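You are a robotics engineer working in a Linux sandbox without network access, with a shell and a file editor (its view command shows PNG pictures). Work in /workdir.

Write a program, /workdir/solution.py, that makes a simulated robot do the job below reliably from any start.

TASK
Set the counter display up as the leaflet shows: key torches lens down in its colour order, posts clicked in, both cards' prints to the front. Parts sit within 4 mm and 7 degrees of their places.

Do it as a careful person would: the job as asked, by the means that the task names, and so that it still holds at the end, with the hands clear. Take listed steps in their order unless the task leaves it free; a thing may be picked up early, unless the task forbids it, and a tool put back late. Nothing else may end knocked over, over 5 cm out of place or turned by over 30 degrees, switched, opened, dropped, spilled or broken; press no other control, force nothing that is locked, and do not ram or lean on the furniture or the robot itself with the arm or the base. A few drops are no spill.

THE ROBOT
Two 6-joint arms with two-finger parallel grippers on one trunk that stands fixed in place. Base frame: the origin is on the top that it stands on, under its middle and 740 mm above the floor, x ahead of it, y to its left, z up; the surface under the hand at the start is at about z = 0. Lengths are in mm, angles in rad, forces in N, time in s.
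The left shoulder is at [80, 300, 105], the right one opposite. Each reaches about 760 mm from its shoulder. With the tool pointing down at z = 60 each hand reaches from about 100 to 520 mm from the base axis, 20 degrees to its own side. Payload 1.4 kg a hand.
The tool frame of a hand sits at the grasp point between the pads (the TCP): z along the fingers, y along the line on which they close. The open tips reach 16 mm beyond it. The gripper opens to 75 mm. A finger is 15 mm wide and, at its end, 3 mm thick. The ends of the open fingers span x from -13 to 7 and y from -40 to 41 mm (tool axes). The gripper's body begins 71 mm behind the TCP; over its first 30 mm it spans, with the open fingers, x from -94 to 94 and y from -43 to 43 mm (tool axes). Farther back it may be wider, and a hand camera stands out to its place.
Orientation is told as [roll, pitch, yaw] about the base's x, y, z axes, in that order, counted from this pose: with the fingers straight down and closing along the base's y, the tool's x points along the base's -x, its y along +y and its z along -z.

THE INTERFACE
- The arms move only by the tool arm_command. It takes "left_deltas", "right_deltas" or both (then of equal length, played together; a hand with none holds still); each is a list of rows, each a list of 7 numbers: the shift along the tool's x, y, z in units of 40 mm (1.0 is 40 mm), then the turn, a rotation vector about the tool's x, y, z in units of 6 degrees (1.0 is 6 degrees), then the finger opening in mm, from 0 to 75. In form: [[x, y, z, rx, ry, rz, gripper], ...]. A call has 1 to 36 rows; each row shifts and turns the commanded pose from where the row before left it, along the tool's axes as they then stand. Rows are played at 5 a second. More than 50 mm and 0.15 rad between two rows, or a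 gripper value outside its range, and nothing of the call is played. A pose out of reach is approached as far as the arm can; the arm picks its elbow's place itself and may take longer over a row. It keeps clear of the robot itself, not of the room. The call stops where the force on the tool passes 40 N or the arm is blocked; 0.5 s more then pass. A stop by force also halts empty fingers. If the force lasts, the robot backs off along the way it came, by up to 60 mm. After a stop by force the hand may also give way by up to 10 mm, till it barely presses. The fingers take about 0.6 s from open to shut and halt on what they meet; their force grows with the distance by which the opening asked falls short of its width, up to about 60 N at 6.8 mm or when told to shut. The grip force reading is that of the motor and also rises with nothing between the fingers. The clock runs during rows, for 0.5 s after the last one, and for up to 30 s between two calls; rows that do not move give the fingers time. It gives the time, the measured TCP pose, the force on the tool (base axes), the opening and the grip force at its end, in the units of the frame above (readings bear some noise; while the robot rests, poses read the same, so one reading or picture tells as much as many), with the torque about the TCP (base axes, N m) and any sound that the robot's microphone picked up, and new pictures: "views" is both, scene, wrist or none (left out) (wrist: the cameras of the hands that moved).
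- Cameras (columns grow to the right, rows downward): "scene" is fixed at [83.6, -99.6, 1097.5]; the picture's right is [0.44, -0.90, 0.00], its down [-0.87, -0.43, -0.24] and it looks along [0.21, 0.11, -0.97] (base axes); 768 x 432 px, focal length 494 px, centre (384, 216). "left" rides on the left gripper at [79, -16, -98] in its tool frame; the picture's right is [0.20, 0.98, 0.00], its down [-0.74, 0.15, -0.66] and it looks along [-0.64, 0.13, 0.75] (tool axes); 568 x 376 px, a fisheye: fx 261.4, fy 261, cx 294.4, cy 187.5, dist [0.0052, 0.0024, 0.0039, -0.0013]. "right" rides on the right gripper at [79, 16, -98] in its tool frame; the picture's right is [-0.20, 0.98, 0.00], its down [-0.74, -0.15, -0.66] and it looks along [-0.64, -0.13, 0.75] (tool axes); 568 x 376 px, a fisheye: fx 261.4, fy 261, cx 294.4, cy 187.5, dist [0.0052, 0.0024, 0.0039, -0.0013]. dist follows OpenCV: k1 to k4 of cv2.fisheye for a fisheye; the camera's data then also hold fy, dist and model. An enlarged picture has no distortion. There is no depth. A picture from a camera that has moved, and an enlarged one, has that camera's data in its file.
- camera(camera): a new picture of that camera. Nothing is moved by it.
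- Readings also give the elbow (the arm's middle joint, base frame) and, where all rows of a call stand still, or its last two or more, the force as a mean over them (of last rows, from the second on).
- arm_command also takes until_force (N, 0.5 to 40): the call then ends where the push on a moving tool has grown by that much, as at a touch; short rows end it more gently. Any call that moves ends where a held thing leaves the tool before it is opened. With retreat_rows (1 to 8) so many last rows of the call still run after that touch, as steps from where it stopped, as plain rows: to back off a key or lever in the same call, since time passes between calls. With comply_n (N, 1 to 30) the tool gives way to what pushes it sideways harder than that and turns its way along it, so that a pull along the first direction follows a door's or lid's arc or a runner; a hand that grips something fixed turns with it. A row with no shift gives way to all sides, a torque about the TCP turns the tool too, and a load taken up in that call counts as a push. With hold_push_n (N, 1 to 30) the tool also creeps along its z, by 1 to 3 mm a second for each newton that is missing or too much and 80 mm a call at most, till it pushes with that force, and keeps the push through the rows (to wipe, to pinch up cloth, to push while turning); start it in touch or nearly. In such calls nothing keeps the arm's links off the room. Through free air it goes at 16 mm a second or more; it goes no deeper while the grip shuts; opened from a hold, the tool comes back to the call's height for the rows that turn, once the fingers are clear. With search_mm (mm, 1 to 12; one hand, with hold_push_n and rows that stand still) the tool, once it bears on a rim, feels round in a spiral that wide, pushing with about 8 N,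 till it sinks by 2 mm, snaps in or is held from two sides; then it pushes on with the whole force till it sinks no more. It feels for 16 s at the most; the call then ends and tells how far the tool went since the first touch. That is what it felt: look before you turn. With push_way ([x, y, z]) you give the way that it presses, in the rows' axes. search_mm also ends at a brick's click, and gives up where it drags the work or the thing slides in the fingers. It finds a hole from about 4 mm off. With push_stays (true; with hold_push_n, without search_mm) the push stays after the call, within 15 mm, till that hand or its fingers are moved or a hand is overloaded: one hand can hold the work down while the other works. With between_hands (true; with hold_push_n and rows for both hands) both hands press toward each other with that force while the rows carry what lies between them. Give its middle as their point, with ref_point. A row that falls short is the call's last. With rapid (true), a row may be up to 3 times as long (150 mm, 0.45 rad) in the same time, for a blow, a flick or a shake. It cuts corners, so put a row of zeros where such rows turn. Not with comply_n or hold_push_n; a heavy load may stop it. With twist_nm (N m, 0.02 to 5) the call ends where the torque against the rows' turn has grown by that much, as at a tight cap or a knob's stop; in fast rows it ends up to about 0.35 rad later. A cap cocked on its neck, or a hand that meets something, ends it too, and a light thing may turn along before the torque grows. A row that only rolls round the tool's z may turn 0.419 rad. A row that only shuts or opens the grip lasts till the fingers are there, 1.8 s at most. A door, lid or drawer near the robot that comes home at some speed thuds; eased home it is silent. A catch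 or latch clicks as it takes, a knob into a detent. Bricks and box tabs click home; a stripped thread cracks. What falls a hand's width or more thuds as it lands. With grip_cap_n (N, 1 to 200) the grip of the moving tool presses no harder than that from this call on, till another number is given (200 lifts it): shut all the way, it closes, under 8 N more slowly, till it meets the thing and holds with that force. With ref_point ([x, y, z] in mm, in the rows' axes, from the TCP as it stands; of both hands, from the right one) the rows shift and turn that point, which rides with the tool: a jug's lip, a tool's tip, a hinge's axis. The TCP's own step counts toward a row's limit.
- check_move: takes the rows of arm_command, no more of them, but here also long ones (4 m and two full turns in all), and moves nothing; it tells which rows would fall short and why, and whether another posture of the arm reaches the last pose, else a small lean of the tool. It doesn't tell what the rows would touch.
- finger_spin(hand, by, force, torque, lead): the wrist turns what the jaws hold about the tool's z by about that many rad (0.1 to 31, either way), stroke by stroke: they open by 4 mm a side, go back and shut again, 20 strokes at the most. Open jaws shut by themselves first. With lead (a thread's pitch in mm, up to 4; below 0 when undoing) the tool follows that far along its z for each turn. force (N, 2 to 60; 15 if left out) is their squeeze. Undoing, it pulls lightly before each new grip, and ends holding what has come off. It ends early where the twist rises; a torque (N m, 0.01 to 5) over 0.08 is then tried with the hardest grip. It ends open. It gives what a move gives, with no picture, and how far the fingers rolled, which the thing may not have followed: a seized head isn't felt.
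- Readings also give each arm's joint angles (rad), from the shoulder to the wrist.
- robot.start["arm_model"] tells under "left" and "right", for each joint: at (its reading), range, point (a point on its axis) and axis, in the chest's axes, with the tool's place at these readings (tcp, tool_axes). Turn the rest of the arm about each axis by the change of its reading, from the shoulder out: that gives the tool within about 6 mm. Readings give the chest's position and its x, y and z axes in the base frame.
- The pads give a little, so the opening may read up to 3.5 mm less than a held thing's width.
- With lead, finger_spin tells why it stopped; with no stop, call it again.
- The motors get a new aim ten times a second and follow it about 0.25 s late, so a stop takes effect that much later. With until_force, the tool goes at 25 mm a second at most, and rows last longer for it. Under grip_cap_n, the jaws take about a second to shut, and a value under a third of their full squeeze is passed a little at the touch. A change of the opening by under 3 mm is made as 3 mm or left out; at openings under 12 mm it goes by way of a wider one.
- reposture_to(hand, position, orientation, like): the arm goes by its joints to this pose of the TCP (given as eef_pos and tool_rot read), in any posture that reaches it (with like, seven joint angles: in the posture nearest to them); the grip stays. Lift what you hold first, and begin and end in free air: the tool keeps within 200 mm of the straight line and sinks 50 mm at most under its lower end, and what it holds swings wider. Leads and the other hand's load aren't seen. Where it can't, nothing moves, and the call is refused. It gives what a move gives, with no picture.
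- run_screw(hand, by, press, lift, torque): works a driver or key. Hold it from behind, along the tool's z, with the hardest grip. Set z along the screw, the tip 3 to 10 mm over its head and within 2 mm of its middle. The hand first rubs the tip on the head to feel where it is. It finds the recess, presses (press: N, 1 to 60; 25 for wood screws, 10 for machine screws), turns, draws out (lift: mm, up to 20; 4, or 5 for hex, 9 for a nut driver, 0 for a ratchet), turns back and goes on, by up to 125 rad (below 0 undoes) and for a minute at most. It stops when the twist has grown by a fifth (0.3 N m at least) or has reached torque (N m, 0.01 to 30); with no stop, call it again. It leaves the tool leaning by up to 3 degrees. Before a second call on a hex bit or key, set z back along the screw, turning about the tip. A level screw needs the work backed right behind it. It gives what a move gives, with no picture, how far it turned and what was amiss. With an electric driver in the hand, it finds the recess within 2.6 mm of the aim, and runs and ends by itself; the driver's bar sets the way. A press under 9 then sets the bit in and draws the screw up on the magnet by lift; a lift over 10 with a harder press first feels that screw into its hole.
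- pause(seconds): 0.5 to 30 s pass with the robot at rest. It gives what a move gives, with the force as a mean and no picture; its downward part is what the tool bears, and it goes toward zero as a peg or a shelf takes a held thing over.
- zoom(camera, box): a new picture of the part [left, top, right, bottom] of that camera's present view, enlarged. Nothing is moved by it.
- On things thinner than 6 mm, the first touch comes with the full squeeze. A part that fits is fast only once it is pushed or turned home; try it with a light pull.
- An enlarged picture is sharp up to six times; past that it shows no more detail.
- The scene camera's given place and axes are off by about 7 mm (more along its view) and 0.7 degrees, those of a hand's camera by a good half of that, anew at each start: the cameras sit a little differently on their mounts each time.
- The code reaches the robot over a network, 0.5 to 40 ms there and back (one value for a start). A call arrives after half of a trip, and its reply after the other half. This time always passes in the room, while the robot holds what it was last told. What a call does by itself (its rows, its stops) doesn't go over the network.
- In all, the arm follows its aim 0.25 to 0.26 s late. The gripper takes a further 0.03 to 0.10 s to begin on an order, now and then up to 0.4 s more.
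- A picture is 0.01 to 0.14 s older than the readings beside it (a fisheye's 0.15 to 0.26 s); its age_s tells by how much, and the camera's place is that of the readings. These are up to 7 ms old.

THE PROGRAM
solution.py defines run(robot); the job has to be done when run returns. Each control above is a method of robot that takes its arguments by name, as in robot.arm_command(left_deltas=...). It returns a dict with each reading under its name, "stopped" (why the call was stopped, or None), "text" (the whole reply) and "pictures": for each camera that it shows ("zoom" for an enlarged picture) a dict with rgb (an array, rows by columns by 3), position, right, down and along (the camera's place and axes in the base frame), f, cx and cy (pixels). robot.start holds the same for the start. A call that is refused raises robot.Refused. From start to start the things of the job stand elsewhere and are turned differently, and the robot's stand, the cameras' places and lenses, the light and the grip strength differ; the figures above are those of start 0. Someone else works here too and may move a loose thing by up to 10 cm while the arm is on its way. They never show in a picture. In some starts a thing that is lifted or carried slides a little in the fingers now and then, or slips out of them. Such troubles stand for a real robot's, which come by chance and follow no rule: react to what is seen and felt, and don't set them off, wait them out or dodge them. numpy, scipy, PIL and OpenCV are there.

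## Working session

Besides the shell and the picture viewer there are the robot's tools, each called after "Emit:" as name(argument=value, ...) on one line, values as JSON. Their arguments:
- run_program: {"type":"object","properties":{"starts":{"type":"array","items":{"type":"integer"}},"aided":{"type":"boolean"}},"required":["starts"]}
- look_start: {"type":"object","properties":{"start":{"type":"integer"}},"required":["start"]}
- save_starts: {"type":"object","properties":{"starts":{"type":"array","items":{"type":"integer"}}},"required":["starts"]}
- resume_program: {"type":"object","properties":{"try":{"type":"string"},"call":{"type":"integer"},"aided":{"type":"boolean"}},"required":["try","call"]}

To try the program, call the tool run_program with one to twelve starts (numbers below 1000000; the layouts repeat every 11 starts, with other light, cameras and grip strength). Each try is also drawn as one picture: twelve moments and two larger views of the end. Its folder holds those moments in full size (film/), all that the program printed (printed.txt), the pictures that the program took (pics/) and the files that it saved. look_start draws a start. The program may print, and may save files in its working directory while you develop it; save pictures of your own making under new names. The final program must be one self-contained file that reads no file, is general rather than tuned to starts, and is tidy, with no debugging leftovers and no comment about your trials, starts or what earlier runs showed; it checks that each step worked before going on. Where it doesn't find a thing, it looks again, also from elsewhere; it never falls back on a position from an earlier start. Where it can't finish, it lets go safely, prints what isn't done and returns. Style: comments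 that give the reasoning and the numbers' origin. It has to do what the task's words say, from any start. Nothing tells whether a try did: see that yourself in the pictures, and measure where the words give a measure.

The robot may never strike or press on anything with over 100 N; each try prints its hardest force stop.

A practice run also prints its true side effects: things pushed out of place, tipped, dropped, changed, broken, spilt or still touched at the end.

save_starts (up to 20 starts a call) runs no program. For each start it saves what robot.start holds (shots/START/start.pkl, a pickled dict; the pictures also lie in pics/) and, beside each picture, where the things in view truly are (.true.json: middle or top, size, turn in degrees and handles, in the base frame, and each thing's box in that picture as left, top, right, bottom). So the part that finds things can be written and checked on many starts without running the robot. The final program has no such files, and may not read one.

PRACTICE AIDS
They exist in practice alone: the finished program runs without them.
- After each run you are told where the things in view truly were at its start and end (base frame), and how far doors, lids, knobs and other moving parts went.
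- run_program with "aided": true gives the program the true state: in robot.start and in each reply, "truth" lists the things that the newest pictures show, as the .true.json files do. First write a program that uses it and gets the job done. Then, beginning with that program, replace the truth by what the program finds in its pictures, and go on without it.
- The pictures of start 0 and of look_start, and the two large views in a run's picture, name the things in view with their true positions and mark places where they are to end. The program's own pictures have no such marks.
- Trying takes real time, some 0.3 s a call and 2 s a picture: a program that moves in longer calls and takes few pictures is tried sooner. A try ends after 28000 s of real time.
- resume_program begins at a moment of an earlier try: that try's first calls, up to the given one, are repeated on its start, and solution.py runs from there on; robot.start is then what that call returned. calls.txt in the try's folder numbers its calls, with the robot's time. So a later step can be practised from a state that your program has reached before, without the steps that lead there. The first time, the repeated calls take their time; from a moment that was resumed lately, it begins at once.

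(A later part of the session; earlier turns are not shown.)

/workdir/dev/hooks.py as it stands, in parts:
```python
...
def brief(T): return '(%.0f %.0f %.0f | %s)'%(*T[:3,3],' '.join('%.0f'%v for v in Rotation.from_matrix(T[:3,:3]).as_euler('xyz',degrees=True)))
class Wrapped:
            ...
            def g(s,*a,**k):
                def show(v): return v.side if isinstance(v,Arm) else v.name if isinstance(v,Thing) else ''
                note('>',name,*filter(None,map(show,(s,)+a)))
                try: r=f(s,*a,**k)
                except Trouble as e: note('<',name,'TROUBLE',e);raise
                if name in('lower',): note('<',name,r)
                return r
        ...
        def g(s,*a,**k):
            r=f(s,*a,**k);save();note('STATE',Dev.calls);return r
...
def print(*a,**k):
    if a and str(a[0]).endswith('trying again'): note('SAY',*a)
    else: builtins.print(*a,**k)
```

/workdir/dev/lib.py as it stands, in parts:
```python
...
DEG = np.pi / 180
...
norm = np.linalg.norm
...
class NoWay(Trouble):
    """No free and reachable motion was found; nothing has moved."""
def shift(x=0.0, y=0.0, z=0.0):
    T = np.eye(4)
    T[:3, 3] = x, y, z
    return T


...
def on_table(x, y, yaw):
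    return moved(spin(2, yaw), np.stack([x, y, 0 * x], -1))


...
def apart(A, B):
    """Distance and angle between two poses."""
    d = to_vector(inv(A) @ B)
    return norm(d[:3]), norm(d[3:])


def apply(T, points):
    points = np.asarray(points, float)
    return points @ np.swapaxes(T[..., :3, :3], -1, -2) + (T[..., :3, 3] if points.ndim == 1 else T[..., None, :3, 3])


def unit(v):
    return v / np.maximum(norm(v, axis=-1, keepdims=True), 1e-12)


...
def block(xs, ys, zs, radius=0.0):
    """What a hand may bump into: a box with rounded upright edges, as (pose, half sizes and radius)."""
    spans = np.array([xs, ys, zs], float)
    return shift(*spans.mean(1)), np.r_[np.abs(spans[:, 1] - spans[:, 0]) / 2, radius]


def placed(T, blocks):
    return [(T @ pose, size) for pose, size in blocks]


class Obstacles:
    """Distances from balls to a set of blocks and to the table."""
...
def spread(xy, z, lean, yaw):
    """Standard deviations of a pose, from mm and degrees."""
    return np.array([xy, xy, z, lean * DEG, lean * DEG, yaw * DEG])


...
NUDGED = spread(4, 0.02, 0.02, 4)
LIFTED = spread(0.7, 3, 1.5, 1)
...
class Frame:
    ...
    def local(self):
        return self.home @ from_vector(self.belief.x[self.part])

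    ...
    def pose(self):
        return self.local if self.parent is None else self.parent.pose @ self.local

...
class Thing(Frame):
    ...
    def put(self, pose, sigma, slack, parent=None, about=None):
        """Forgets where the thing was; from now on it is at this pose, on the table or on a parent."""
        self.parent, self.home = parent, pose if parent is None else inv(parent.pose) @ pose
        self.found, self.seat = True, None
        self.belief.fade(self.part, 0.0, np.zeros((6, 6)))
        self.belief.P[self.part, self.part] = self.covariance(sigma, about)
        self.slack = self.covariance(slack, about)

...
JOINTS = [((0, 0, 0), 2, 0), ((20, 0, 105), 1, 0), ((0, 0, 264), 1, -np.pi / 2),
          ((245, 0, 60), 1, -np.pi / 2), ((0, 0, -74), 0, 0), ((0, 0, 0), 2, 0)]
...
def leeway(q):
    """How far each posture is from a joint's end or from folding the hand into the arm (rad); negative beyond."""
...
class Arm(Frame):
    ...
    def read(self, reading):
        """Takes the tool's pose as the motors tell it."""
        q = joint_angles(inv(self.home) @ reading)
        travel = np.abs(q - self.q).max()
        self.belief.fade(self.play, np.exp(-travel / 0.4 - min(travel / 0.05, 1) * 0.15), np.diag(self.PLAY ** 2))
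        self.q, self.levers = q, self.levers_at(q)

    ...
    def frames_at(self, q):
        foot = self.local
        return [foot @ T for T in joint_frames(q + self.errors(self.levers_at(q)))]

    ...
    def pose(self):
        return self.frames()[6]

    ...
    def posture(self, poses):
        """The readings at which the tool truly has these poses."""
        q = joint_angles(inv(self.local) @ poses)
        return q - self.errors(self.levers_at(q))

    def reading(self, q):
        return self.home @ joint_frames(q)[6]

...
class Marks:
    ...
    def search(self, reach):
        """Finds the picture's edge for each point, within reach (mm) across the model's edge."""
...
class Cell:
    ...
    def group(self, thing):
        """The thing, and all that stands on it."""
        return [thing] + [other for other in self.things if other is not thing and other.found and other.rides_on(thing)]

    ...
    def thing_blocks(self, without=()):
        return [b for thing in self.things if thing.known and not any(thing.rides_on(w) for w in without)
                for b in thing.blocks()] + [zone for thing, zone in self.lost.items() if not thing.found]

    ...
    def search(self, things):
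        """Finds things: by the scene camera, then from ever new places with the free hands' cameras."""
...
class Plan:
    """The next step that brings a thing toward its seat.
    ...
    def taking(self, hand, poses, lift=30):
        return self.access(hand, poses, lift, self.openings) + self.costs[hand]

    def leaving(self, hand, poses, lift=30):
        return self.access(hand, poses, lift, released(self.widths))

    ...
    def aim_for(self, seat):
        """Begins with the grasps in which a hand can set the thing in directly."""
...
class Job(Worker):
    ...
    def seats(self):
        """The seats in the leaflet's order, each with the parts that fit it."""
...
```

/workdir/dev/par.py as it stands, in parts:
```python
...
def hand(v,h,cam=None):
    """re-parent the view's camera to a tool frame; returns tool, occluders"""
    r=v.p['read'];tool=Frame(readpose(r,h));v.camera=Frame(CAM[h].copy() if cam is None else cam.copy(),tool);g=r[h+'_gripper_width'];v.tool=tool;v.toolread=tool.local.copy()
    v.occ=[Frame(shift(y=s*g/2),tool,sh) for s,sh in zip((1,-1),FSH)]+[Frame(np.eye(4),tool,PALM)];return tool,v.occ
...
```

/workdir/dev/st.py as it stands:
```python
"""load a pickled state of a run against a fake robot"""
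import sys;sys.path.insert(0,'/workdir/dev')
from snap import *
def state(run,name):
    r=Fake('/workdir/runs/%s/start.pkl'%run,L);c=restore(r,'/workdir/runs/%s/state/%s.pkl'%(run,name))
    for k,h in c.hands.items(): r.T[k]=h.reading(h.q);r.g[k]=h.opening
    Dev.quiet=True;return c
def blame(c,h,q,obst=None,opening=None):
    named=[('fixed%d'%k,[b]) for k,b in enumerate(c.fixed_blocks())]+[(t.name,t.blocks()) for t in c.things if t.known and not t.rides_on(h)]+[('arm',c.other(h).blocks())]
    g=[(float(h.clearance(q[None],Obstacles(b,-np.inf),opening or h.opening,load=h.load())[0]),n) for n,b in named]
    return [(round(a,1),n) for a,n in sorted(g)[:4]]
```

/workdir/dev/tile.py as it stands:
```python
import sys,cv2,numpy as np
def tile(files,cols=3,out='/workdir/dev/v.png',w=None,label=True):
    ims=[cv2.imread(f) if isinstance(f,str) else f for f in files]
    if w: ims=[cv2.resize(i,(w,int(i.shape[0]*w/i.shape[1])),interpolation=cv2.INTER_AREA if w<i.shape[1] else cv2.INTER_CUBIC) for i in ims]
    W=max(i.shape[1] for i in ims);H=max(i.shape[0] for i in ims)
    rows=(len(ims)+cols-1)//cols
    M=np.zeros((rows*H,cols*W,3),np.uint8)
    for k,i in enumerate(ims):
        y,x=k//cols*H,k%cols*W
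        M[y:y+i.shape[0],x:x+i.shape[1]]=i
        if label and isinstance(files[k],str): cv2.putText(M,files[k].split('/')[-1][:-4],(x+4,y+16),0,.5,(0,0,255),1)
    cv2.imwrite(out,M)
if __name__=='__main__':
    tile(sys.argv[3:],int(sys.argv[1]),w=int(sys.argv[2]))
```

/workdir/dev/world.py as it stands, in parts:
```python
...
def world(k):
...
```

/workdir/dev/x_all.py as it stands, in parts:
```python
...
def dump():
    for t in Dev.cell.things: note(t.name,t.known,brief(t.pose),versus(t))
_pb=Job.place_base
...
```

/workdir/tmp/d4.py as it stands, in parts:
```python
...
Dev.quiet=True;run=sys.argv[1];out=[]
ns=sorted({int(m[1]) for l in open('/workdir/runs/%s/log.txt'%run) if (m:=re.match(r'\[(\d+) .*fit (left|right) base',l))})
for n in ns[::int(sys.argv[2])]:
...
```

```bash
cd /workdir && sed -n 715,802p runs/024_start6/log.txt | cut -c1-170; cat tmp/p5.py
```

```text
[202 c537 1035s]     glide right (494 -429 100 | 180 45 166) miss [-0.1  2.2 -1.6] 0.6 F [-6.4, 1.5, -0.7] open 34.6
[202 c538 1035s]     glide right (494 -429 100 | 180 45 166) miss [-1.2 -1.1 -0.6] 0.3 F [-5.4, 1.2, -0.7] open 34.6
[202 c539 1036s]     glide right (494 -429 100 | 180 45 166) miss [ 0.8 -0.3  1.6] 0.2 F [-1.6, 0.3, -0.7] open 34.6
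[202 c540 1036s]     glide right (494 -429 100 | 180 45 166) miss [ 1.1 -0.7  1.5] 0.2 F [1.9, -1.4, 2.5] open 34.6
[202 c542 1040s]     glide right (494 -429 135 | -180 45 166) miss [-1.9  1.  -5.5] 0.9 F [0.6, -0.1, -1.7] open 17.5
[203 c543 1042s]   fit right post match 0.83 surprise 2 n 279 moved 3.9/2.0
[203 c543 1042s]   fit right post match 0.82 surprise 0 n 286 moved 2.9/1.0
[203 c543 1042s] STATE 543
[203 c543 1042s] PLAN post right set in cost 1.7 at (501 -430 35 | 1 0 -104) 
[203 c543 1042s] > set_in right
[204 c545 1050s]   fit right post match 0.78 surprise 0 n 288 moved 0.2/0.0
[204 c545 1050s]   fit right post match 0.78 surprise 0 n 304 moved 1.3/1.1
[204 c545 1050s]   fit right post match 0.85 surprise 1 n 323 moved 9.6/5.6
[204 c546 1052s]     glide right (453 -320 129 | -178 48 101) miss [ 0.5 -0.  -3.2] 0.5 F [4.6, 0.8, 0.6] open 17.5
[204 c546 1052s] > second_eye right
[204 c546 1052s] > lower right
[205 c547 1054s]   fit right base match 0.84 surprise 0 n 32 moved 0.5/0.0
[205 c547 1054s]   fit right base match 0.85 surprise 0 n 33 moved 0.9/0.2
[205 c547 1054s]   fit right post match 0.84 surprise 0 n 338 moved 0.4/0.2
[205 c547 1055s]   fit right post match 0.84 surprise 0 n 337 moved 0.6/0.4
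[205 c548 1057s]     glide right (453 -320 121 | -178 48 102) miss [ 0.4 -1.5  2.9] 0.5 F [6.1, 2.8, 2.6] open 17.5
[205 c549 1058s]     glide right (453 -320 121 | -178 48 102) miss [0.  0.1 2.4] 0.3 F [0.6, 0.9, 1.3] open 17.5
[205 c550 1059s]     glide right (453 -320 121 | -178 48 102) miss [ 0.1 -0.6  2. ] 0.4 F [1.2, 1.3, 3.0] open 17.5
[205 c551 1060s]     glide right (453 -320 121 | -178 48 102) miss [ 0.  -1.1  1.7] 0.3 F [-2.0, -0.6, 1.5] open 17.5
[205 c552 1061s]     glide right (453 -320 121 | -178 48 102) miss [ 0.1 -0.3  1.8] 0.3 F [-0.6, -0.8, 2.3] open 17.5
[206 c553 1063s]   fit right base match 0.85 surprise 0 n 34 moved 0.5/0.1
[206 c553 1064s]   fit right base match 0.85 surprise 0 n 33 moved 0.7/0.2
[206 c553 1064s]   fit right post match 0.85 surprise 0 n 338 moved 0.3/0.2
[206 c553 1064s]   fit right post match 0.86 surprise 0 n 338 moved 0.6/0.3
[206 c554 1067s]     glide right (453 -320 120 | -178 48 102) miss [-0.2 -0.3  3.2] 0.4 F [-2.5, 0.4, 2.6] open 17.5
[206 c555 1068s]     glide right (453 -320 120 | -178 48 102) miss [-0.1 -1.2  2.8] 0.3 F [-2.3, 0.3, 2.4] open 17.5
[206 c556 1069s]     glide right (453 -320 120 | -178 48 102) miss [0.1 0.5 3.1] 0.4 F [2.7, 2.2, 5.9] open 17.5
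[206 c557 1070s]     glide right (453 -320 120 | -178 48 102) miss [-0.2 -1.6  2.7] 0.3 F [-2.3, -0.3, 2.9] open 17.5
[206 c558 1071s]     glide right (453 -320 120 | -178 48 102) miss [ 0.1 -0.3  2.6] 0.3 F [-0.2, 0.4, 5.0] open 17.5
[206 c559 1073s]     glide right (453 -320 112 | -178 48 102) miss [-0.8 -0.6  9.8] 1.0 F [2.0, 2.3, 11.0] open 17.5
[206 c559 1073s] < lower False
[206 c560 1075s]     glide right (453 -320 124 | -178 48 102) miss [ 0.4 -0.9 -1.3] 0.8 F [-0.8, -0.3, 3.2] open 17.5
[206 c560 1075s] > lower right
[206 c561 1076s]     glide right (453 -320 124 | -178 48 102) miss [ 0.3 -0.5 -1.1] 0.7 F [0.8, -0.5, 2.9] open 17.5
[206 c562 1077s]     glide right (453 -320 124 | -178 48 102) miss [ 0.5 -0.8 -1.1] 0.6 F [-0.9, -0.5, 2.5] open 17.5
[206 c563 1079s]     glide right (453 -320 124 | -178 48 102) miss [ 0.4 -1.1 -0.9] 0.3 F [1.6, 1.7, 4.4] open 17.5
[206 c564 1080s]     glide right (453 -320 124 | -178 48 102) miss [ 0.1 -0.7 -1.1] 0.1 F [-1.3, -0.9, 2.7] open 17.5
[207 c565 1082s]   fit right base match 0.85 surprise 0 n 34 moved 0.3/0.1
[207 c565 1082s]   fit right base match 0.85 surprise 0 n 35 moved 0.4/0.3
[207 c565 1082s]   fit right post match 0.83 surprise 0 n 337 moved 0.2/0.1
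[207 c565 1083s]   fit right post match 0.85 surprise 0 n 334 moved 0.7/0.3
[207 c566 1085s]     glide right (453 -320 121 | -178 48 102) miss [0.4 0.2 1.8] 0.2 F [-0.4, 0.1, 4.1] open 17.5
[207 c567 1086s]     glide right (453 -320 121 | -178 48 102) miss [0.4 0.6 2.1] 0.3 F [4.2, 2.1, 7.1] open 17.5
[207 c568 1087s]     glide right (453 -320 121 | -178 48 102) miss [-0.5 -1.4  1.4] 0.4 F [-5.6, -1.4, 2.8] open 17.5
[207 c569 1088s]     glide right (453 -320 121 | -178 48 102) miss [-0.2  0.2  1.5] 0.4 F [-2.4, -1.2, 3.9] open 17.5
[207 c570 1090s]     glide right (453 -320 121 | -178 48 102) miss [ 0.1 -0.4  1.7] 0.3 F [-0.5, 0.1, 4.8] open 17.5
[208 c571 1092s]   fit right base match 0.82 surprise 1 n 34 moved 0.8/0.1
[208 c571 1092s]   fit right base match 0.84 surprise 0 n 32 moved 0.8/0.2
[208 c571 1092s]   fit right post match 0.82 surprise 1 n 338 moved 0.3/0.1
[208 c571 1092s]   fit right post match 0.82 surprise 0 n 336 moved 0.6/0.2
[208 c572 1095s]     glide right (453 -320 120 | -178 48 102) miss [ 0.2 -0.3  2.9] 0.2 F [-0.8, -0.3, 5.9] open 17.5
[208 c573 1096s]     glide right (453 -320 120 | -178 48 102) miss [ 0.3 -0.4  2.7] 0.2 F [0.1, 1.1, 8.6] open 17.5
[208 c574 1097s]     glide right (453 -320 120 | -178 48 102) miss [ 0.1 -0.2  2.6] 0.3 F [-3.4, -0.4, 6.7] open 17.5
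[208 c575 1098s]     glide right (453 -320 120 | -178 48 102) miss [-0.2 -0.1  2.3] 0.3 F [-1.0, 0.0, 7.7] open 17.5
[208 c576 1099s]     glide right (453 -320 120 | -178 48 102) miss [-0.1 -0.6  2.4] 0.4 F [0.0, 0.9, 9.2] open 17.5
[208 c577 1101s]     glide right (453 -320 112 | -178 48 102) miss [-0.3  0.5  9.1] 1.2 F [0.9, 4.6, 14.3] open 17.5
[208 c577 1101s] < lower False
[208 c578 1103s]     glide right (453 -320 124 | -178 48 102) miss [ 0.5  0.1 -2.1] 0.9 F [-6.6, -0.1, 4.1] open 17.5
[208 c578 1103s] > lower right
[209 c579 1105s]   fit right base match 0.81 surprise 1 n 32 moved 0.9/0.1
[209 c579 1105s]   fit right base match 0.81 surprise 1 n 32 moved 1.3/0.5
[209 c579 1105s]   fit right post match 0.81 surprise 0 n 337 moved 0.3/0.0
[209 c579 1106s]   fit right post match 0.81 surprise 0 n 335 moved 0.4/0.1
[209 c580 1109s]     glide right (453 -320 121 | -178 48 102) miss [ 0.7 -0.1  1.6] 0.7 F [-0.8, 1.4, 8.8] open 17.5
[209 c581 1110s]     glide right (453 -320 121 | -178 48 102) miss [ 0.6 -0.2  1.3] 0.6 F [-0.2, 1.5, 8.6] open 17.5
[209 c582 1111s]     glide right (453 -320 121 | -178 48 102) miss [ 0.3 -0.   1.3] 0.5 F [0.1, 1.8, 8.8] open 17.5
[209 c583 1112s]     glide right (453 -320 121 | -178 48 102) miss [-0.  -0.3  1.1] 0.6 F [-0.5, 2.3, 9.4] open 17.5
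[209 c584 1114s]     glide right (453 -320 121 | -178 48 102) miss [ 0.3 -0.5  0.9] 0.3 F [-5.8, 0.4, 6.7] open 17.5
[210 c585 1116s]   fit right base match 0.80 surprise 1 n 30 moved 1.0/0.1
[210 c585 1116s]   fit right base match 0.54 surprise 2 n 42 moved 5.1/2.8
[210 c585 1116s]   fit right base match 0.83 surprise 0 n 30 moved 1.2/0.4
[210 c585 1116s]   fit right post match 0.82 surprise 1 n 337 moved 0.4/0.0
[210 c585 1117s]   fit right post match 0.82 surprise 0 n 333 moved 0.5/0.1
[210 c586 1120s]     glide right (453 -320 120 | -178 48 102) miss [ 0.2 -0.7  2.5] 0.4 F [0.6, 2.1, 10.9] open 17.5
[210 c587 1121s]     glide right (453 -320 120 | -178 48 102) miss [ 0.5 -0.5  2.2] 0.4 F [0.5, 1.7, 10.3] open 17.5
[210 c588 1122s]     glide right (453 -320 120 | -178 48 102) miss [ 0.2 -0.7  2.2] 0.4 F [0.4, 2.7, 10.3] open 17.5
[210 c589 1123s]     glide right (453 -320 120 | -178 48 102) miss [ 0.2 -0.5  2.1] 0.4 F [0.1, 2.3, 11.5] open 17.5
[210 c590 1124s]     glide right (453 -320 120 | -178 48 102) miss [ 0.2 -0.8  1.9] 0.4 F [-3.2, 1.3, 10.2] open 17.5
[210 c591 1126s]     glide right (453 -320 112 | -178 48 102) miss [-0.4 -0.5  9.1] 0.7 F [1.1, 3.1, 16.9] open 17.5
[210 c591 1126s] < lower False
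[210 c592 1128s]     glide right (453 -320 124 | -178 48 102) miss [-0.5 -1.2 -2.2] 0.5 F [-4.8, 0.2, 6.9] open 17.5
[210 c592 1128s] < set_in TROUBLE the post does not go into its seat
[210 c592 1128s] SAY the post does not go into its seat; trying again
import sys;sys.path.insert(0,'/workdir/dev')
from world import *
c=world(0)
for t in c.things: t.found=False
c.far_left=900;c.side_wall=-800
for t,rest in ((c.torches[0],0),(c.caps[0],0)):
  for yaw in (-30,0,25) if t.kind is not CAP else (0,45):
    t.put(t.kind.rests[rest],NUDGED,NUDGED);P=Plan(c,t)
    xs=np.arange(220,99,-10);ys=np.arange(450,129,-10)
    print(t.name,yaw)
    for x in xs:
        poses=on_table(x+0.*ys,1.*ys,0*ys+yaw*DEG)@shift(*-apply(t.kind.rests[rest],t.shape.centre)[:2])@t.kind.rests[rest]
        l,r=(P.taking(h,poses).min(1) for h in c.hands.values())
        print('%3d'%x,''.join('.' if not np.isfinite(min(a,b)) else (str(min(9,int(a))) if a<=b+2 else 'r') for a,b in zip(l,r)))
for k in range(11):
    T=truth(k)
    print(k,sorted([(int(norm(np.array(t['centre'][:2])-(60,300))),t['name'][-3:],t['centre'][:2],t['yaw']) for t in T if t['name'] in('key torch','post cap')])[:2],sorted([(int(norm(np.array(t['centre'][:2])-(60,-300))),t['name'],t['centre'][:2],t['yaw']) for t in T ])[:1])
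```

```bash
cd /workdir && grep -n "PLAN\|TROUBLE\|SAY\|DONE\|> move\|> draw" runs/024_start6/log.txt | sed -n '/^1[1234][0-9][0-9]:/,$p' | cut -c1-150 | awk '!s[substr($0,index($0,"]"))]++' | head -30; cat dev/world.py; cat tmp/p2.py
```

```text
1117:[238 c786 1518s] < set_in TROUBLE the post does not go into its seat
1118:[238 c786 1518s] SAY the post does not go into its seat; trying again
1119:[238 c786 1530s] PLAN post right set in cost 36.8 at (455 -329 34 | 1 -0 -173) 
1214:[246 c850 1675s] DONE post miss 0.0 0.1 vs truth [-10.1   0.4  -0.5] yaw 1.1 tilt 0
1215:[246 c850 1675s] PLAN post right take cost 8.6 at (455 -625 6 | 0 -0 -104) (0 -9 94 | 180 45 -90)
1231:[249 c859 1696s] PLAN post right set in cost 1.0 at (456 -623 37 | 1 1 -104) 
1273:[253 c884 1757s] DONE post miss 0.0 0.0 vs truth [-208.8  -24.2   -0.5] yaw 1.1 tilt 0
1274:[253 c884 1757s] > draw_rack_near
1276:[253 c884 1762s] > move rack right
1295:[256 c899 1803s] PLAN header card right take cost 0.5 at (479 -540 6 | 0 0 -138) (7 0 61 | 180 40 0)
1311:[259 c908 1828s] PLAN header card right set in cost 0.0 at (478 -539 38 | 1 0 -138) 
1362:[266 c935 1883s] DONE header card miss 0.8 0.7 vs truth [-10.2  -0.   -0.2] yaw 0.1 tilt 0
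1363:[266 c935 1897s] SAY no grasp brings the cap to its place; trying again
1374:[266 c935 1995s] < complete TROUBLE the cap could not be brought to its place
"""an offline world from the truth of a saved start, for the planner"""
import sys,json,glob;sys.path.insert(0,'/workdir/dev')
import libh as L
from libh import *
from fake import Fake
LEAF={0:(553,125)}
def truth(k):
    out={}
    for j in glob.glob(f'/workdir/shots/{k}/pics/*.true.json'):
        d=json.load(open(j));d=d['things'] if isinstance(d,dict) else d
        for t in d: out[t['name'],tuple(np.round(t['centre']))]=t
    return list(out.values())
def world(k):
    c=Job(Fake(k,L));T=truth(k);Dev.cell=c;s=spread(.3,.02,.02,.3)
    def of(n): return [t for t in T if t['name']==n]
    def flat(t): return on_table(*t['centre'][:2],t['yaw']*DEG)
    R={0:(415,-363,-82),1:(534,-256,-92),2:(529,-472,-93),3:(411,-564,-94),4:(437,-169,-90),5:(488,-566,-61),6:(489,-526,-103),7:(432,-414,-116),8:(373,-379,-114),9:(472,-65,-70),10:(561,-508,-109)}[k]
    c.rack.put(on_table(R[0],R[1],R[2]*DEG),s,NUDGED)
    for t,n in ((c.base,'display base'),(c.low_step,'low step'),(c.tall_step,'tall step')): t.put(flat(of(n)[0]),s,NUDGED)
    for t,x in zip(c.caps,of('post cap')): t.put(flat(x),s,NUDGED)
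    r=np.random.default_rng(k)
    for t,x in zip(c.torches,of('key torch')):
        rest=t.kind.rests[0];t.put(on_table(*x['centre'][:2],r.uniform(-.45,.3))@shift(*-apply(rest,t.shape.centre)[:2])@rest,s,NUDGED)
    ys=[t.centre[1] for t in c.torches if t.known];c.leaflet.put(on_table(553,np.mean(ys)-60,-90*DEG),s,NUDGED)
    c.side_wall=min(-440,R[1]-310);c.far_left=max(ys)+200
    for h in c.hands.values(): h.read(h.reading(h.rest));h.aim=h.reading(h.rest);c.robot.T[h.side]=h.aim
    return c
import sys;sys.path.insert(0,'/workdir/dev')
from world import *
for k in map(int,sys.argv[1:]):
    c=world(k);t0=time.time();s=spread(.3,.02,.02,.3);home=c.rack.pose
    for i,t in enumerate(c.torches+c.caps):
        if not t.known: t.put(on_table(150+80*(i%4),c.far_left-60,0.)@t.kind.rests[0],s,NUDGED)
    def move(thing,hand,grasp,goal,way):
        if hand is None: raise NoWay('move '+thing.name)
        print(k,'move',thing.name,brief(thing.pose),'->',brief(goal),hand.side,way and way[0]);thing.put(goal,s,NUDGED)
    c.move=move;c.place_base();print(k,' time %.1f'%(time.time()-t0),brief(c.base.pose))
    def bring(thing,seat):
        out=[];t0=time.time()
        for i in range(7):
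            P=Plan(c,thing)
            try: hand,step,*d=P.next_step(seat)
            except NoWay as e: out.append('NOWAY');break
            out.append('%s %s %.0f'%(hand.side[0],step.split()[0],P.cost))
            if step=='take': thing.put(thing.pose,s,SLID,hand);thing.home=inv(d[0][0]);hand.held,hand.held_width=thing,d[0][1]
            if step=='hand over': hand.held=None;hand=c.other(hand);thing.put(thing.pose,s,SLID,hand);thing.home=inv(d[1][0]);hand.held,hand.held_width=thing,d[1][1]
            if step=='lay down': hand.held=None;thing.put(d[0],s,NUDGED)
            if step=='set in': break
        for h in c.hands.values(): h.held=None
        thing.put(seat.pose,s,LIFTED,seat.parent);thing.seat=seat
        if len(out)>2+('torch' in thing.name) or 'NOWAY' in out or int(out[0].split()[-1])>7: print('  ',thing.name,', '.join(out),'%.0fs'%(time.time()-t0),flush=True)
    c.bring=bring;c.set_steps()
    c.set_row(c.tall_step,['green','purple','red','yellow']);c.set_row(c.low_step,['red','yellow','green','purple'])
    c.set_posts();c.set_card(c.header);c.set_caps();c.set_card(c.price)
    try: c.return_rack(home)
    except Trouble as e: print(e)
    print(k,'total %.0f'%(time.time()-t0))
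```

```bash
cd /workdir && mkdir -p src_w7 && cp src/*.py src_w7/ && cat > tmp/p6.py <<'E'
import sys;sys.path.insert(0,'/workdir/dev')
from world import *
c=world(0);s=spread(.3,.02,.02,.3)
for t in c.things: t.found=False
c.far_left=900;c.side_wall=-900;c.order=['green','purple','red','yellow','red','yellow','green','purple']
c.fixed_blocks=lambda:[block((-60,38),(-40,40),(0,1000),40)]
c.places=c.seats();h=c.right
rs=np.arange(200,481,20);fs=np.arange(-180,180,15)
R,F=np.meshgrid(rs,fs,indexing='ij');res={}
c.base.put(np.eye(4),s,NUDGED);used=[]
B=on_table(60+R.ravel()*1.,-300+0.*R.ravel(),(F.ravel()-90.)*DEG)
for k,(seat,parts) in enumerate(c.places):
    t=[p for p in parts if p not in used][0];used.append(t);t.put(seat.pose,s,LIFTED,seat.parent);t.seat=seat
    P=Plan(c,t);out=[]
    blocks=c.thing_blocks([t]);fl=t.kind.flats
    uns=np.zeros(len(P.tools)) if fl is None else 30.0*(np.abs(P.tools[:,:3,1]@fl)<0.9)
    for b in B:
        P.obstacles=Obstacles(placed(b,blocks))
        out.append((P.leaving(h,[b@seat.pose@w for w in t.kind.twins],seat.depth+12)+P.costs[h]+uns).min())
    res[k]=np.array(out).reshape(R.shape)
groups={'steps':[0,1],'torch':range(2,10),'posts':[10,11],'header':[12],'caps':[13,14],'price':[15],'all':range(16)}
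pickle.dump(res,open('/workdir/tmp/p6.pkl','wb'))
print('    '+'  '.join(g.ljust(len(fs)) for g in groups))
for i,r in enumerate(rs):
    print(r,'  '.join(''.join('.' if not np.isfinite(v) else str(min(9,int(v))) for v in np.max([res[k][i] for k in ks],0)) for ks in groups.values()))
print(fs)
E
time OMP_NUM_THREADS=1 python3 tmp/p6.py
```

```text
    steps                     torch                     posts                     header                    caps                      price                     all                     
200 000111110000000001111100  9999643.3..999993.346999  0......21100000112......  ....431114.....411134...  14.....41100000114.....4  11111124..43334..4211111  ........................
220 000011100000000000111000  569642122999399922124696  03....3200000000023....3  ...3210002.....2000123..  02....2300000000032....2  111111123321112332111111  ......3339.....9333.....
240 000000000000000000000000  345431000242124200013454  02.23.3100000000013.32.2  ...1000001.....1000001..  02344.2100000000012.4432  111111112111111121111111  ...44.3122.....2213.44..
260 000000000000000000000000  334330000110001100003343  01312.2000000000002.2131  ...0000001.....1000000..  012213200000000000231221  111111111111111111111111  ...33.2111.....1112.33..
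280 000000000000000000000000  333330000000000000003333  011013100000000000131011  ...0000001.....1000000..  001112100000000000121110  111111111111111111111111  ...3331111.....1111333..
300 000000000000000000000000  333330000000000000003333  001001000000000000010010  ..300000015...510000003.  001001000000000000010010  111111111111111111111111  ..333111115...511111333.
320 000000000000000000000000  333331100000000000113333  000001000100000100010000  ..200000004...400000002.  000000000000000000000000  111111111111111111111111  ..333111114...411111333.
340 000000000000000000000000  333331200000000000213333  000000001110001110000000  ..100000003...300000001.  000000000000000000000000  111111111111111111111111  ..333121113...311121333.
360 000000000000000000000000  333333900000000000933333  000000111110001111100000  ..100000013...310000001.  000000000000000000000000  111111111111111111111111  ..333391113...311193333.
380 000000000000000000000000  333336910000000001963333  000001111211011211110000  ..100000013...310000001.  000000000000000000000000  111111111111111111111111  ..333691123...321196333.
400 000000000000000000000000  333339920000000002.93333  000011112221112221111000  ..100000013...310000001.  000000000022022000000000  321111111111111111111112  ..333992223...3222.9333.
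420 000000000000000000000000  33335999000000000...5333  001111222222122222211110  .810000001.....100000018  000000000322222300000000  .52111111111111111111125  .833599923.....32...5338
440 000000000000000000000000  33357999100000001...7533  001112222322122322221110  .710000011.....110000017  000000004332223340000000  ....41111111111111114...  ....799943.....34...7...
460 000000000000100000000000  33559999210000012....553  001222223332223332222210  8610000011.....110000016  0000000.543222345.000000  ......1111111111111.....  ......9.54.....45.......
480 000000000001110000000000  35599999910000019.....55  012222233432223433222221  7510000112.....211000015  000001..64332334...10000  .......11111111111......  ........94.....4........
[-180 -165 -150 -135 -120 -105  -90  -75  -60  -45  -30  -15    0   15   30   45   60   75   90  105  120  135  150  165]
real	1m44.485s
user	1m42.021s
sys	0m1.688s
```

```bash
cd /workdir && cat > tmp/e1.py <<'E'
import sys;sys.path.insert(0,'/workdir/dev')
from st import *
c=state('024_start6','end')
for t in c.caps:
    print(brief(t.pose));P=Plan(c,t)
    for h in c.hands.values():
        k=P.taking(h,[t.pose])[0];print(h.side,np.isfinite(k).sum(),np.sort(k)[:4])
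        tools=t.pose@P.tools;q=h.posture(tools);lw=leeway(q);ok=np.flatnonzero(lw>-.05)
        for i in ok[np.argsort(-lw[ok])][:6]: print('   ',brief(tools[i]),'leeway %.2f'%lw[i],q[i],'own',P.costs[h][i],blame(c,h,q[i],opening=P.openings[i]),apply(tools[i],(-44,0,-100))[2].round())
    for seat,_ in c.places[13:15]:
        P.aim_for(seat);print({h.side:np.sort(v)[:5] for h,v in P.finish.items()})
E
OMP_NUM_THREADS=1 python3 tmp/e1.py
```

```text
(119 -225 -0 | 0 0 156)
left 0 [inf inf inf inf]
    (124 -215 11 | 180 75 66) leeway 0.63 [-1.27  0.61  2.09 -0.86 -0.7  -0.18] own 2.9387755102040813 [(-0.9, 'fixed7'), (7.9, 'cap'), (40.0, 'arm'), (40.0, 'base')] 79.0
    (123 -216 14 | 180 60 66) leeway 0.59 [-1.31  0.54  1.89 -0.3  -0.59 -0.35] own 1.6530612244897962 [(-0.1, 'fixed7'), (7.9, 'cap'), (40.0, 'arm'), (40.0, 'base')] 102.0
    (122 -217 16 | 180 45 66) leeway 0.54 [-1.36  0.6   1.59  0.2  -0.44 -0.44] own 0.7346938775510203 [(0.8, 'fixed7'), (7.9, 'cap'), (32.6, 'arm'), (40.0, 'base')] 118.0
    (121 -219 18 | 180 30 66) leeway 0.49 [-1.41  0.77  1.19  0.66 -0.29 -0.48] own 0.18367346938775508 [(1.3, 'fixed7'), (4.7, 'arm'), (7.9, 'cap'), (22.8, 'fixed0')] 127.0
    (111 -222 16 | -180 45 156) leeway 0.26 [-1.64  0.83  1.13  0.78  0.71  1.12] own 0.7346938775510203 [(-37.0, 'fixed0'), (-13.4, 'arm'), (4.3, 'fixed7'), (7.9, 'cap')] 118.0
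    (109 -221 14 | -180 60 156) leeway 0.19 [-1.71  0.79  1.35  0.5   0.97  1.09] own 1.6530612244897962 [(-52.2, 'fixed0'), (-0.0, 'arm'), (1.1, 'fixed7'), (7.9, 'cap')] 102.0
right 0 [inf inf inf inf]
{'left': array([inf, inf, inf, inf, inf]), 'right': array([0.  , 0.  , 0.  , 0.  , 2.63])}
{'left': array([1.33, 1.33, 1.87, 1.87, 2.07]), 'right': array([0.11, 0.11, 0.93, 0.93, 2.3 ])}
(375 246 -0 | -0 0 77)
left 12 [0.86 0.88 0.88 1.85]
    (374 244 20 | 180 -15 77) leeway 0.65 [-0.45  0.32  1.94  0.89  0.25 -1.32] own 1.44 [(7.8, 'cap'), (40.0, 'arm'), (40.0, 'base'), (40.0, 'cap')] 105.0
    (375 246 20 | -180 -0 -103) leeway 0.65 [-0.04  0.27  1.93  0.89 -0.    1.4 ] own 0.36 [(7.8, 'cap'), (32.6, 'fixed9'), (40.0, 'arm'), (40.0, 'base')] 120.0
    (376 249 20 | -180 -15 -103) leeway 0.61 [ 0.1   0.36  1.89  0.93 -0.25  1.25] own 1.44 [(6.3, 'fixed10'), (7.9, 'cap'), (9.6, 'fixed9'), (40.0, 'arm')] 105.0
    (374 241 19 | 180 -30 77) leeway 0.60 [-0.56  0.44  1.91  0.93  0.48 -1.17] own 3.24 [(7.9, 'cap'), (40.0, 'arm'), (40.0, 'base'), (40.0, 'cap')] 83.0
    (375 247 20 | 180 0 77) leeway 0.59 [-0.31  0.25  1.95  0.88 -0.01 -1.47] own 0.36 [(7.8, 'cap'), (40.0, 'arm'), (40.0, 'base'), (40.0, 'cap')] 120.0
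    (375 246 20 | -180 0 167) leeway 0.56 [-0.18  0.41  1.75  0.94 -0.01 -0.03] own 0.36 [(8.0, 'cap'), (40.0, 'arm'), (40.0, 'base'), (40.0, 'cap')] 120.0
right 0 [inf inf inf inf]
    (372 235 11 | -180 75 -103) leeway 0.82 [ 0.95  0.83  1.68 -0.71  0.39  0.09] own 2.9387755102040813 [(8.0, 'cap'), (34.0, 'fixed8'), (40.0, 'arm'), (40.0, 'base')] 79.0
    (372 236 14 | -180 60 -103) leeway 0.77 [ 0.97  0.82  1.42 -0.17  0.33  0.17] own 1.6530612244897962 [(8.0, 'cap'), (34.2, 'fixed8'), (40.0, 'arm'), (40.0, 'base')] 102.0
    (372 235 8 | -132 90 -55) leeway 0.32 [ 0.94  0.96  1.77 -1.21  0.41 -0.02] own 4.591836734693877 [(8.0, 'cap'), (29.9, 'fixed8'), (40.0, 'arm'), (40.0, 'base')] 52.0
    (373 238 16 | -180 45 -103) leeway 0.30 [0.99 0.97 0.95 0.41 0.26 0.23] own 0.7346938775510203 [(8.0, 'cap'), (29.4, 'fixed8'), (40.0, 'arm'), (40.0, 'base')] 118.0
{'left': array([inf, inf, inf, inf, inf]), 'right': array([0.  , 0.  , 0.  , 0.  , 2.63])}
{'left': array([1.33, 1.33, 1.87, 1.87, 2.07]), 'right': array([0.11, 0.11, 0.93, 0.93, 2.3 ])}
```

```bash
cd /workdir && grep -h -B1 -A0 "  press \|heard: snap" runs/024_start*/log.txt | grep "press \|snap" | cut -c1-150 | awk '{print}' | sed 's/\[[0-9]* c[0-9]* [0-9]*s\]//' | head -100 | grep -v "press 16\|press 2 "
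```

```text
     press 24 F [-0.4, 0.3, 19.5] moved [-3.  -3.8 -6.3] open 17.2
   >> arm_command None ['heard: snap']
     press 32 F [-0.1, 2.0, 28.2] moved [-3.4 -4.3 -7.8] open 17.2
     press 24 F [-0.4, -1.4, 20.6] moved [-4.1 -0.1 -5.5] open 13.0
   >> arm_command None ['heard: snap']
     press 32 F [0.4, 0.7, 26.4] moved [ -4.4  -0.6 -12.1] open 13.0
     press 24 F [-1.4, 0.6, 19.7] moved [-1.5 -4.  -7.1] open 17.4
   >> arm_command None ['heard: snap']
     press 32 F [-0.1, -0.5, 27.0] moved [-1.4 -4.5 -9.5] open 17.4
   >> arm_command None ['heard: snap']
     press 24 F [-0.6, 0.0, 21.8] moved [-2.6 -3.3 -7.9] open 17.4
     press 24 F [-1.0, 1.4, 21.3] moved [-2.8 -3.6 -5.4] open 17.2
   >> arm_command None ['heard: snap']
     press 32 F [1.2, 1.5, 28.5] moved [-3.1 -3.3 -6.6] open 17.2
   >> arm_command None ['heard: snap']
   >> arm_command None ['heard: snap']
     press 24 F [1.2, 0.2, 18.9] moved [-2.6 -2.7 -5.2] open 17.5
   >> arm_command None ['heard: snap']
     press 24 F [0.0, 0.2, 19.5] moved [-2.1 -2.5 -6.7] open 17.5
     press 24 F [0.1, 0.7, 19.5] moved [-2.3 -4.  -5.3] open 17.4
   >> arm_command None ['heard: snap']
     press 32 F [-0.1, 1.4, 25.0] moved [-3.4 -4.5 -7.9] open 17.4
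     press 24 F [0.5, -0.1, 20.5] moved [-3.  -2.2 -5.3] open 17.4
     press 32 F [-1.2, -0.7, 26.7] moved [ -2.6  -2.7 -10. ] open 17.4
   >> arm_command None ['heard: snap']
     press 40 F [2.0, 1.3, 35.8] moved [ -2.8  -3.1 -11.8] open 17.4
     press 24 F [-1.6, -0.6, 20.3] moved [-3.3  0.2 -5. ] open 13.3
   >> arm_command None ['heard: snap']
     press 32 F [-1.2, 0.6, 24.2] moved [ -4.5  -1.  -10.4] open 13.3
     press 24 F [0.3, -1.2, 20.8] moved [-2.7  1.7 -3.2] open 13.3
   >> arm_command None ['heard: snap']
     press 32 F [0.7, -1.5, 25.0] moved [-3.7  2.  -5.4] open 13.3
     press 24 F [1.1, -0.9, 21.9] moved [-0.1  2.4 -5.2] open 17.5
     press 32 F [2.8, -1.5, 28.0] moved [ -0.7   2.6 -10.9] open 17.5
   >> arm_command None ['heard: snap']
     press 40 F [-0.6, -3.1, 33.3] moved [ -0.8   3.1 -13.6] open 17.5
     press 24 F [-0.3, -0.4, 21.3] moved [-1.1  2.4 -3.7] open 17.5
     press 32 F [0.0, -1.6, 26.3] moved [-3.   2.8 -6.8] open 17.5
   >> arm_command None ['heard: snap']
     press 40 F [-1.0, -1.5, 32.4] moved [-3.   4.4 -8.5] open 17.5
   >> arm_command stopped in row 9 (left hand): the arm was blocked; the commanded pose is now the measured one ['heard: snap', 'stops
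   >> arm_command stopped in row 10 (right hand): the arm was blocked; the commanded pose is now the measured one ['heard: snap', 'sto
```

```bash
cd /workdir && sed -n 862,872p runs/024_start9/log.txt | cut -c1-400; sed -n 925,934p runs/024_start9/log.txt | cut -c1-300; sed -n 885,901p runs/024_start5/log.txt | cut -c1-200; grep -h "place_base\|> move\|clear_away\|NoWay\|SAY" runs/024_start[569]/log.txt | head -40 | cut -c1-100 | awk '!s[substr($0,index($0,"]"))]++'
```

```text
[232 c646 1539s]     glide left (422 320 173 | 179 48 -176) miss [-0.2  0.2 -0.3] 0.2 F [0.2, 0.1, 1.0] open 17.5
[232 c647 1540s]     glide left (422 320 165 | 179 48 -176) miss [-0.2  0.1  2.1] 0.1 F [0.4, 0.5, 1.9] open 17.5
[232 c648 1542s]     glide left (422 320 149 | 179 48 -176) miss [-0.7  0.9  2.6] 0.0 F [1.7, -0.9, 4.6] open 17.5
[232 c648 1542s] < lower True
[232 c648 1542s] > press_home left
[232 c650 1551s]     press 16 F [-0.1, -0.1, 14.0] moved [-3.5 -0.2 -5.5] open 17.5
[232 c651 1556s]   >> arm_command stopped in row 9 (left hand): the arm was blocked; the commanded pose is now the measured one ['heard: snap', 'stops so far: 1', 'stopped in row 9 (left hand): the arm was blocked; the commanded pose is now the measured one']
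[232 c652 1559s]   >> arm_command None ['stops so far: 1']
[232 c652 1559s]     press 2 F [0.4, 0.1, 4.6] moved [-0.  -1.2 -2.2] open 17.5
[232 c652 1559s] > let_go left
[232 c653 1560s]   >> arm_command None ['stops so far: 1']
[238 c674 1592s]     glide right (436 121 148 | 179 61 -176) miss [ 0.  -0.3  3.6] 0.1 F [0.0, 0.2, 2.3] open 17.5
[238 c674 1592s] < lower True
[238 c674 1592s] > press_home right
[238 c675 1594s]   >> arm_command None ['stops so far: 1']
[238 c676 1602s]   >> arm_command None ['stops so far: 1']
[238 c676 1602s]     press 16 F [-0.4, -0.6, 14.4] moved [-3.9  0.7 -8.1] open 17.5
[238 c677 1608s]   >> arm_command stopped in row 10 (right hand): the arm was blocked; the commanded pose is now the measured one ['heard: snap', 'stops so far: 2', 'stopped in row 10 (right hand): the arm was blocked; the commanded pose is now the measured one']
[238 c678 1611s]   >> arm_command None ['stops so far: 2']
[238 c678 1611s]     press 2 F [2.1, 2.9, 2.4] moved [-0.7  1.4 -2.7] open 17.5
[238 c678 1611s] > let_go right
[240 c655 1366s]   fit right base match 0.72 surprise 0 n 249 moved 0.1/0.1
[240 c655 1367s]   fit right base match 0.72 surprise 0 n 198 moved 1.7/1.3
[240 c655 1367s]   fit right base match 0.72 surprise 1 n 196 moved 6.2/1.5
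[240 c655 1367s]   fit right post match 0.93 surprise 0 n 283 moved 0.2/0.1
[240 c656 1370s]     glide right (241 -384 173 | -179 60 -164) miss [-0.2  0.5 -0. ] 0.2 F [-0.4, -0.7, -0.8] open 13.3
[240 c657 1370s]     glide right (241 -384 173 | -179 60 -164) miss [ 0.5 -0.5  0.6] 0.2 F [0.8, 0.0, -0.8] open 13.3
[240 c658 1372s]     glide right (241 -384 165 | -179 60 -164) miss [ 0.1 -0.1  3.8] 0.7 F [-0.2, -0.4, 1.6] open 13.3
[240 c659 1374s]     glide right (241 -384 149 | -179 60 -164) miss [0.2 0.7 3.1] 0.7 F [-2.4, -2.9, 3.5] open 13.3
[240 c659 1374s] < lower True
[240 c659 1374s] > press_home right
[240 c661 1380s]     press 16 F [0.7, -0.6, 13.7] moved [-2.8  0.8 -3.4] open 13.3
[240 c662 1381s]   >> arm_command None ["right hand out of reach, approached as far as the arm can: row 2 (row 2: the arm would meet the robot's body; short by 4.0 mm and 0.017 rad)"]
[240 c663 1383s]     press 2 F [0.8, -0.7, 16.0] moved [-3.   0.6 -4. ] open 13.3
[240 c663 1383s] < press_home TROUBLE the right arm stopped short: out of reach
[240 c663 1383s] < set_in TROUBLE the right arm stopped short: out of reach
[240 c663 1383s] SAY the right arm stopped short: out of reach; trying again
[240 c663 1384s] PLAN post right set in cost 9.4 at (241 -382 7 | 0 1 14) 
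[71 c92 297s] > place_base
[71 c92 298s] > clear_away cap
[71 c92 298s] > move cap right
[76 c109 328s] > move base right
[240 c663 1383s] SAY the right arm stopped short: out of reach; trying again
[246 c695 1472s] SAY the right arm cannot reach a pose; trying again
[253 c736 1572s] SAY the fingers shut to 0 mm on the post, not to 14 mm; trying again
[256 c753 1601s] SAY the right arm stopped short: stopped in row 2 (right hand): the held thing left
[268 c798 1709s] > move rack
[268 c798 1709s] SAY no way to move the rack; trying again
[268 c798 1721s] SAY no grasp brings the header card to its place; trying again
[210 c592 1128s] SAY the post does not go into its seat; trying again
[253 c884 1762s] > move rack right
[266 c935 1897s] SAY no grasp brings the cap to its place; trying again
```

```bash
cd /workdir && cat > tmp/e2.py <<'E'
import sys;sys.path.insert(0,'/workdir/dev')
from world import *
import re
c=world(0)
for f in sorted(glob.glob('/workdir/runs/024_start*/log.txt')):
    last=None;L=open(f).read().split('\n')
    for i,l in enumerate(L):
        m=re.search(r'glide (\w+) \((\S+) (\S+) (\S+) \| (\S+) (\S+) (\S+)\)',l)
        if m: last=m.groups()
        if '> press_home' in l:
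            h=c.hands[last[0]];v=np.array(last[1:],float);T=shift(*v[:3]);T[:3,:3]=Rotation.from_euler('xyz',v[3:],degrees=True).as_matrix();T[2,3]+=2
            q=h.posture(T);pt=T[:3,3];lev=np.array([np.cross(F[:3,j[1]],pt-F[:3,3])[2]/1000 for F,j in zip(h.frames_at(q),JOINTS)])
            seg=' '.join(L[i:i+9]).split('> let_go')[0];fs=[int(x) for x in re.findall(r' press (\d+) F',seg) if x!='2'];bad='blocked' in seg or 'out of reach' in seg
            F=max(fs) if not bad else max(fs)+8
            dq=-F*lev/h.STIFFNESS;d,a=apart(h.reading(q),h.reading(q+dq))
            print(f.split('/')[-2],v[[4]],'F',F,'dq',dq,'off %.0f mm %.2f rad'%(d,a),'lee %.2f'%leeway(q+dq),'BAD' if bad else '')
E
OMP_NUM_THREADS=1 python3 tmp/e2.py; grep -n "^65[01] " runs/024_start9/calls.txt | cut -c1-600
```

```text
024_start0 [27.] F 32 dq [-0.    0.09  0.12  0.17 -0.07 -0.  ] off 87 mm 0.39 rad lee 0.22 
024_start0 [24.] F 32 dq [-0.    0.15  0.12  0.16  0.04  0.  ] off 108 mm 0.43 rad lee 0.26 
024_start1 [36.] F 32 dq [-0.    0.1   0.13  0.24 -0.13 -0.  ] off 110 mm 0.48 rad lee 0.18 
024_start1 [48.] F 24 dq [-0.    0.12  0.09  0.12 -0.21 -0.  ] off 103 mm 0.39 rad lee 0.34 
024_start2 [36.] F 32 dq [-0.    0.05  0.12  0.21 -0.15 -0.  ] off 87 mm 0.41 rad lee -0.03 
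024_start2 [48.] F 16 dq [-0.    0.06  0.05  0.03 -0.15 -0.  ] off 52 mm 0.21 rad lee 0.30 
024_start3 [23.] F 24 dq [-0.    0.06  0.09  0.09 -0.04 -0.  ] off 52 mm 0.23 rad lee 0.23 
024_start3 [48.] F 24 dq [-0.    0.11  0.09  0.08 -0.22 -0.  ] off 90 mm 0.35 rad lee 0.30 
024_start4 [24.] F 32 dq [-0.    0.08  0.12  0.16 -0.04 -0.  ] off 80 mm 0.36 rad lee 0.10 
024_start4 [23.] F 40 dq [-0.    0.17  0.14  0.12 -0.08 -0.  ] off 109 mm 0.45 rad lee 0.17 
024_start5 [24.] F 32 dq [ 0.    0.14  0.12  0.18 -0.02 -0.  ] off 107 mm 0.44 rad lee 0.32 
024_start5 [60.] F 24 dq [ 0.    0.04  0.09  0.14 -0.26 -0.  ] off 82 mm 0.38 rad lee -0.12 BAD
024_start5 [24.] F 32 dq [ 0.    0.05  0.11  0.13 -0.06 -0.  ] off 63 mm 0.30 rad lee 0.02 
024_start6 [47.] F 40 dq [ 0.    0.18  0.12 -0.05  0.36 -0.  ] off 132 mm 0.44 rad lee 0.25 
024_start6 [44.] F 40 dq [ 0.    0.08  0.12 -0.06  0.33 -0.  ] off 83 mm 0.36 rad lee 0.20 
024_start9 [48.] F 24 dq [-0.    0.1   0.12  0.36 -0.01  0.  ] off 152 mm 0.58 rad lee 0.17 BAD
024_start9 [61.] F 24 dq [-0.    0.16  0.11  0.31  0.16  0.  ] off 179 mm 0.61 rad lee 0.64 BAD
650:650 1059.5 s arm_command
651:651 1062.4 s arm_command
```

```bash
cd /workdir && cat > tmp/e3.py <<'E'
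import sys;sys.path.insert(0,'/workdir/dev')
from st import *
import re
for run in sys.argv[1:]:
    n=re.search(r'STATE (\d+)',open('/workdir/runs/%s/log.txt'%run).read()).group(1)
    c=state(run,n);s=spread(.3,.02,.02,.3);t0=time.time();print('==',run)
    def move(thing,hand,grasp,goal,way):
        if hand is None: raise NoWay('move '+thing.name)
        print('  move',thing.name,brief(thing.pose),'->',brief(goal),hand.side,way and way[0]);thing.put(goal,s,NUDGED)
    bm=c.best_move
    def best_move(thing,poses,costs):
        r=bm(thing,poses,costs)
        if thing is c.base: print('   finite',np.isfinite(costs).sum(),'best free',np.sort(costs)[:3],brief(poses[costs.argmin()]),'chosen %.1f'%r[0])
        return r
    c.best_move=best_move;c.move=move;L._pb(c)
    for h in c.hands.values():
        o=c.base.pose[:3,3]-h.local[:3,3];print('  ',h.side,'r %.0f facing %.0f'%(norm(o),np.arccos(unit(o)@c.base.pose[:3,1])/DEG))
    print('   time %.0f'%(time.time()-t0))
E
OMP_NUM_THREADS=1 python3 tmp/e3.py 024_start{5,6,9}
```

```text
== 024_start5Traceback (most recent call last):
  File "/workdir/tmp/e3.py", line 15, in <module>
    c.best_move=best_move;c.move=move;L._pb(c)
                                      ^^^^^
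AttributeError: module 'libh' has no attribute '_pb'. Did you mean: '_pr'?
```

```bash
cd /workdir && sed -i 's/L._pb(c)/c.place_base()/' tmp/e3.py && OMP_NUM_THREADS=1 python3 tmp/e3.py 024_start{5,6,9}; python3 dev/tile.py 3 600 runs/024_start{5,6,9}/pics/000_scene.png
```

```text
== 024_start5
   finite 775 best free [8.84 9.06 9.37] (345 -283 0 | 0 0 -21) chosen 17.2
  move cap (438 -252 -0 | -0 0 94) -> (205 -113 -0 | -0 0 76) right None
   finite 775 best free [4.94 5.08 5.37] (345 -283 0 | 0 0 -21) chosen 12.3
  move base (258 -277 -0 | -0 0 -126) -> (336 -300 0 | 0 0 -166) right 0
   finite 775 best free [4.94 5.08 5.37] (345 -283 0 | 0 0 -21) chosen 11.5
   left r 661 facing 11
   right r 275 facing 76
   time 4
== 024_start6
   finite 994 best free [4.89 5.37 5.42] (330 -280 0 | 0 0 -6) chosen 7.4
  move base (351 -271 -0 | -0 -0 164) -> (351 -281 0 | 0 0 -170) right 0
   finite 994 best free [4.89 5.37 5.42] (330 -280 0 | 0 0 -6) chosen 7.4
   left r 644 facing 16
   right r 293 facing 83
   time 3
== 024_start9
   finite 550 best free [7.37 7.37 7.59] (234 -56 0 | 0 0 -101) chosen inf
   left r 332 facing 20
   right r 606 facing 54
   time 1
```

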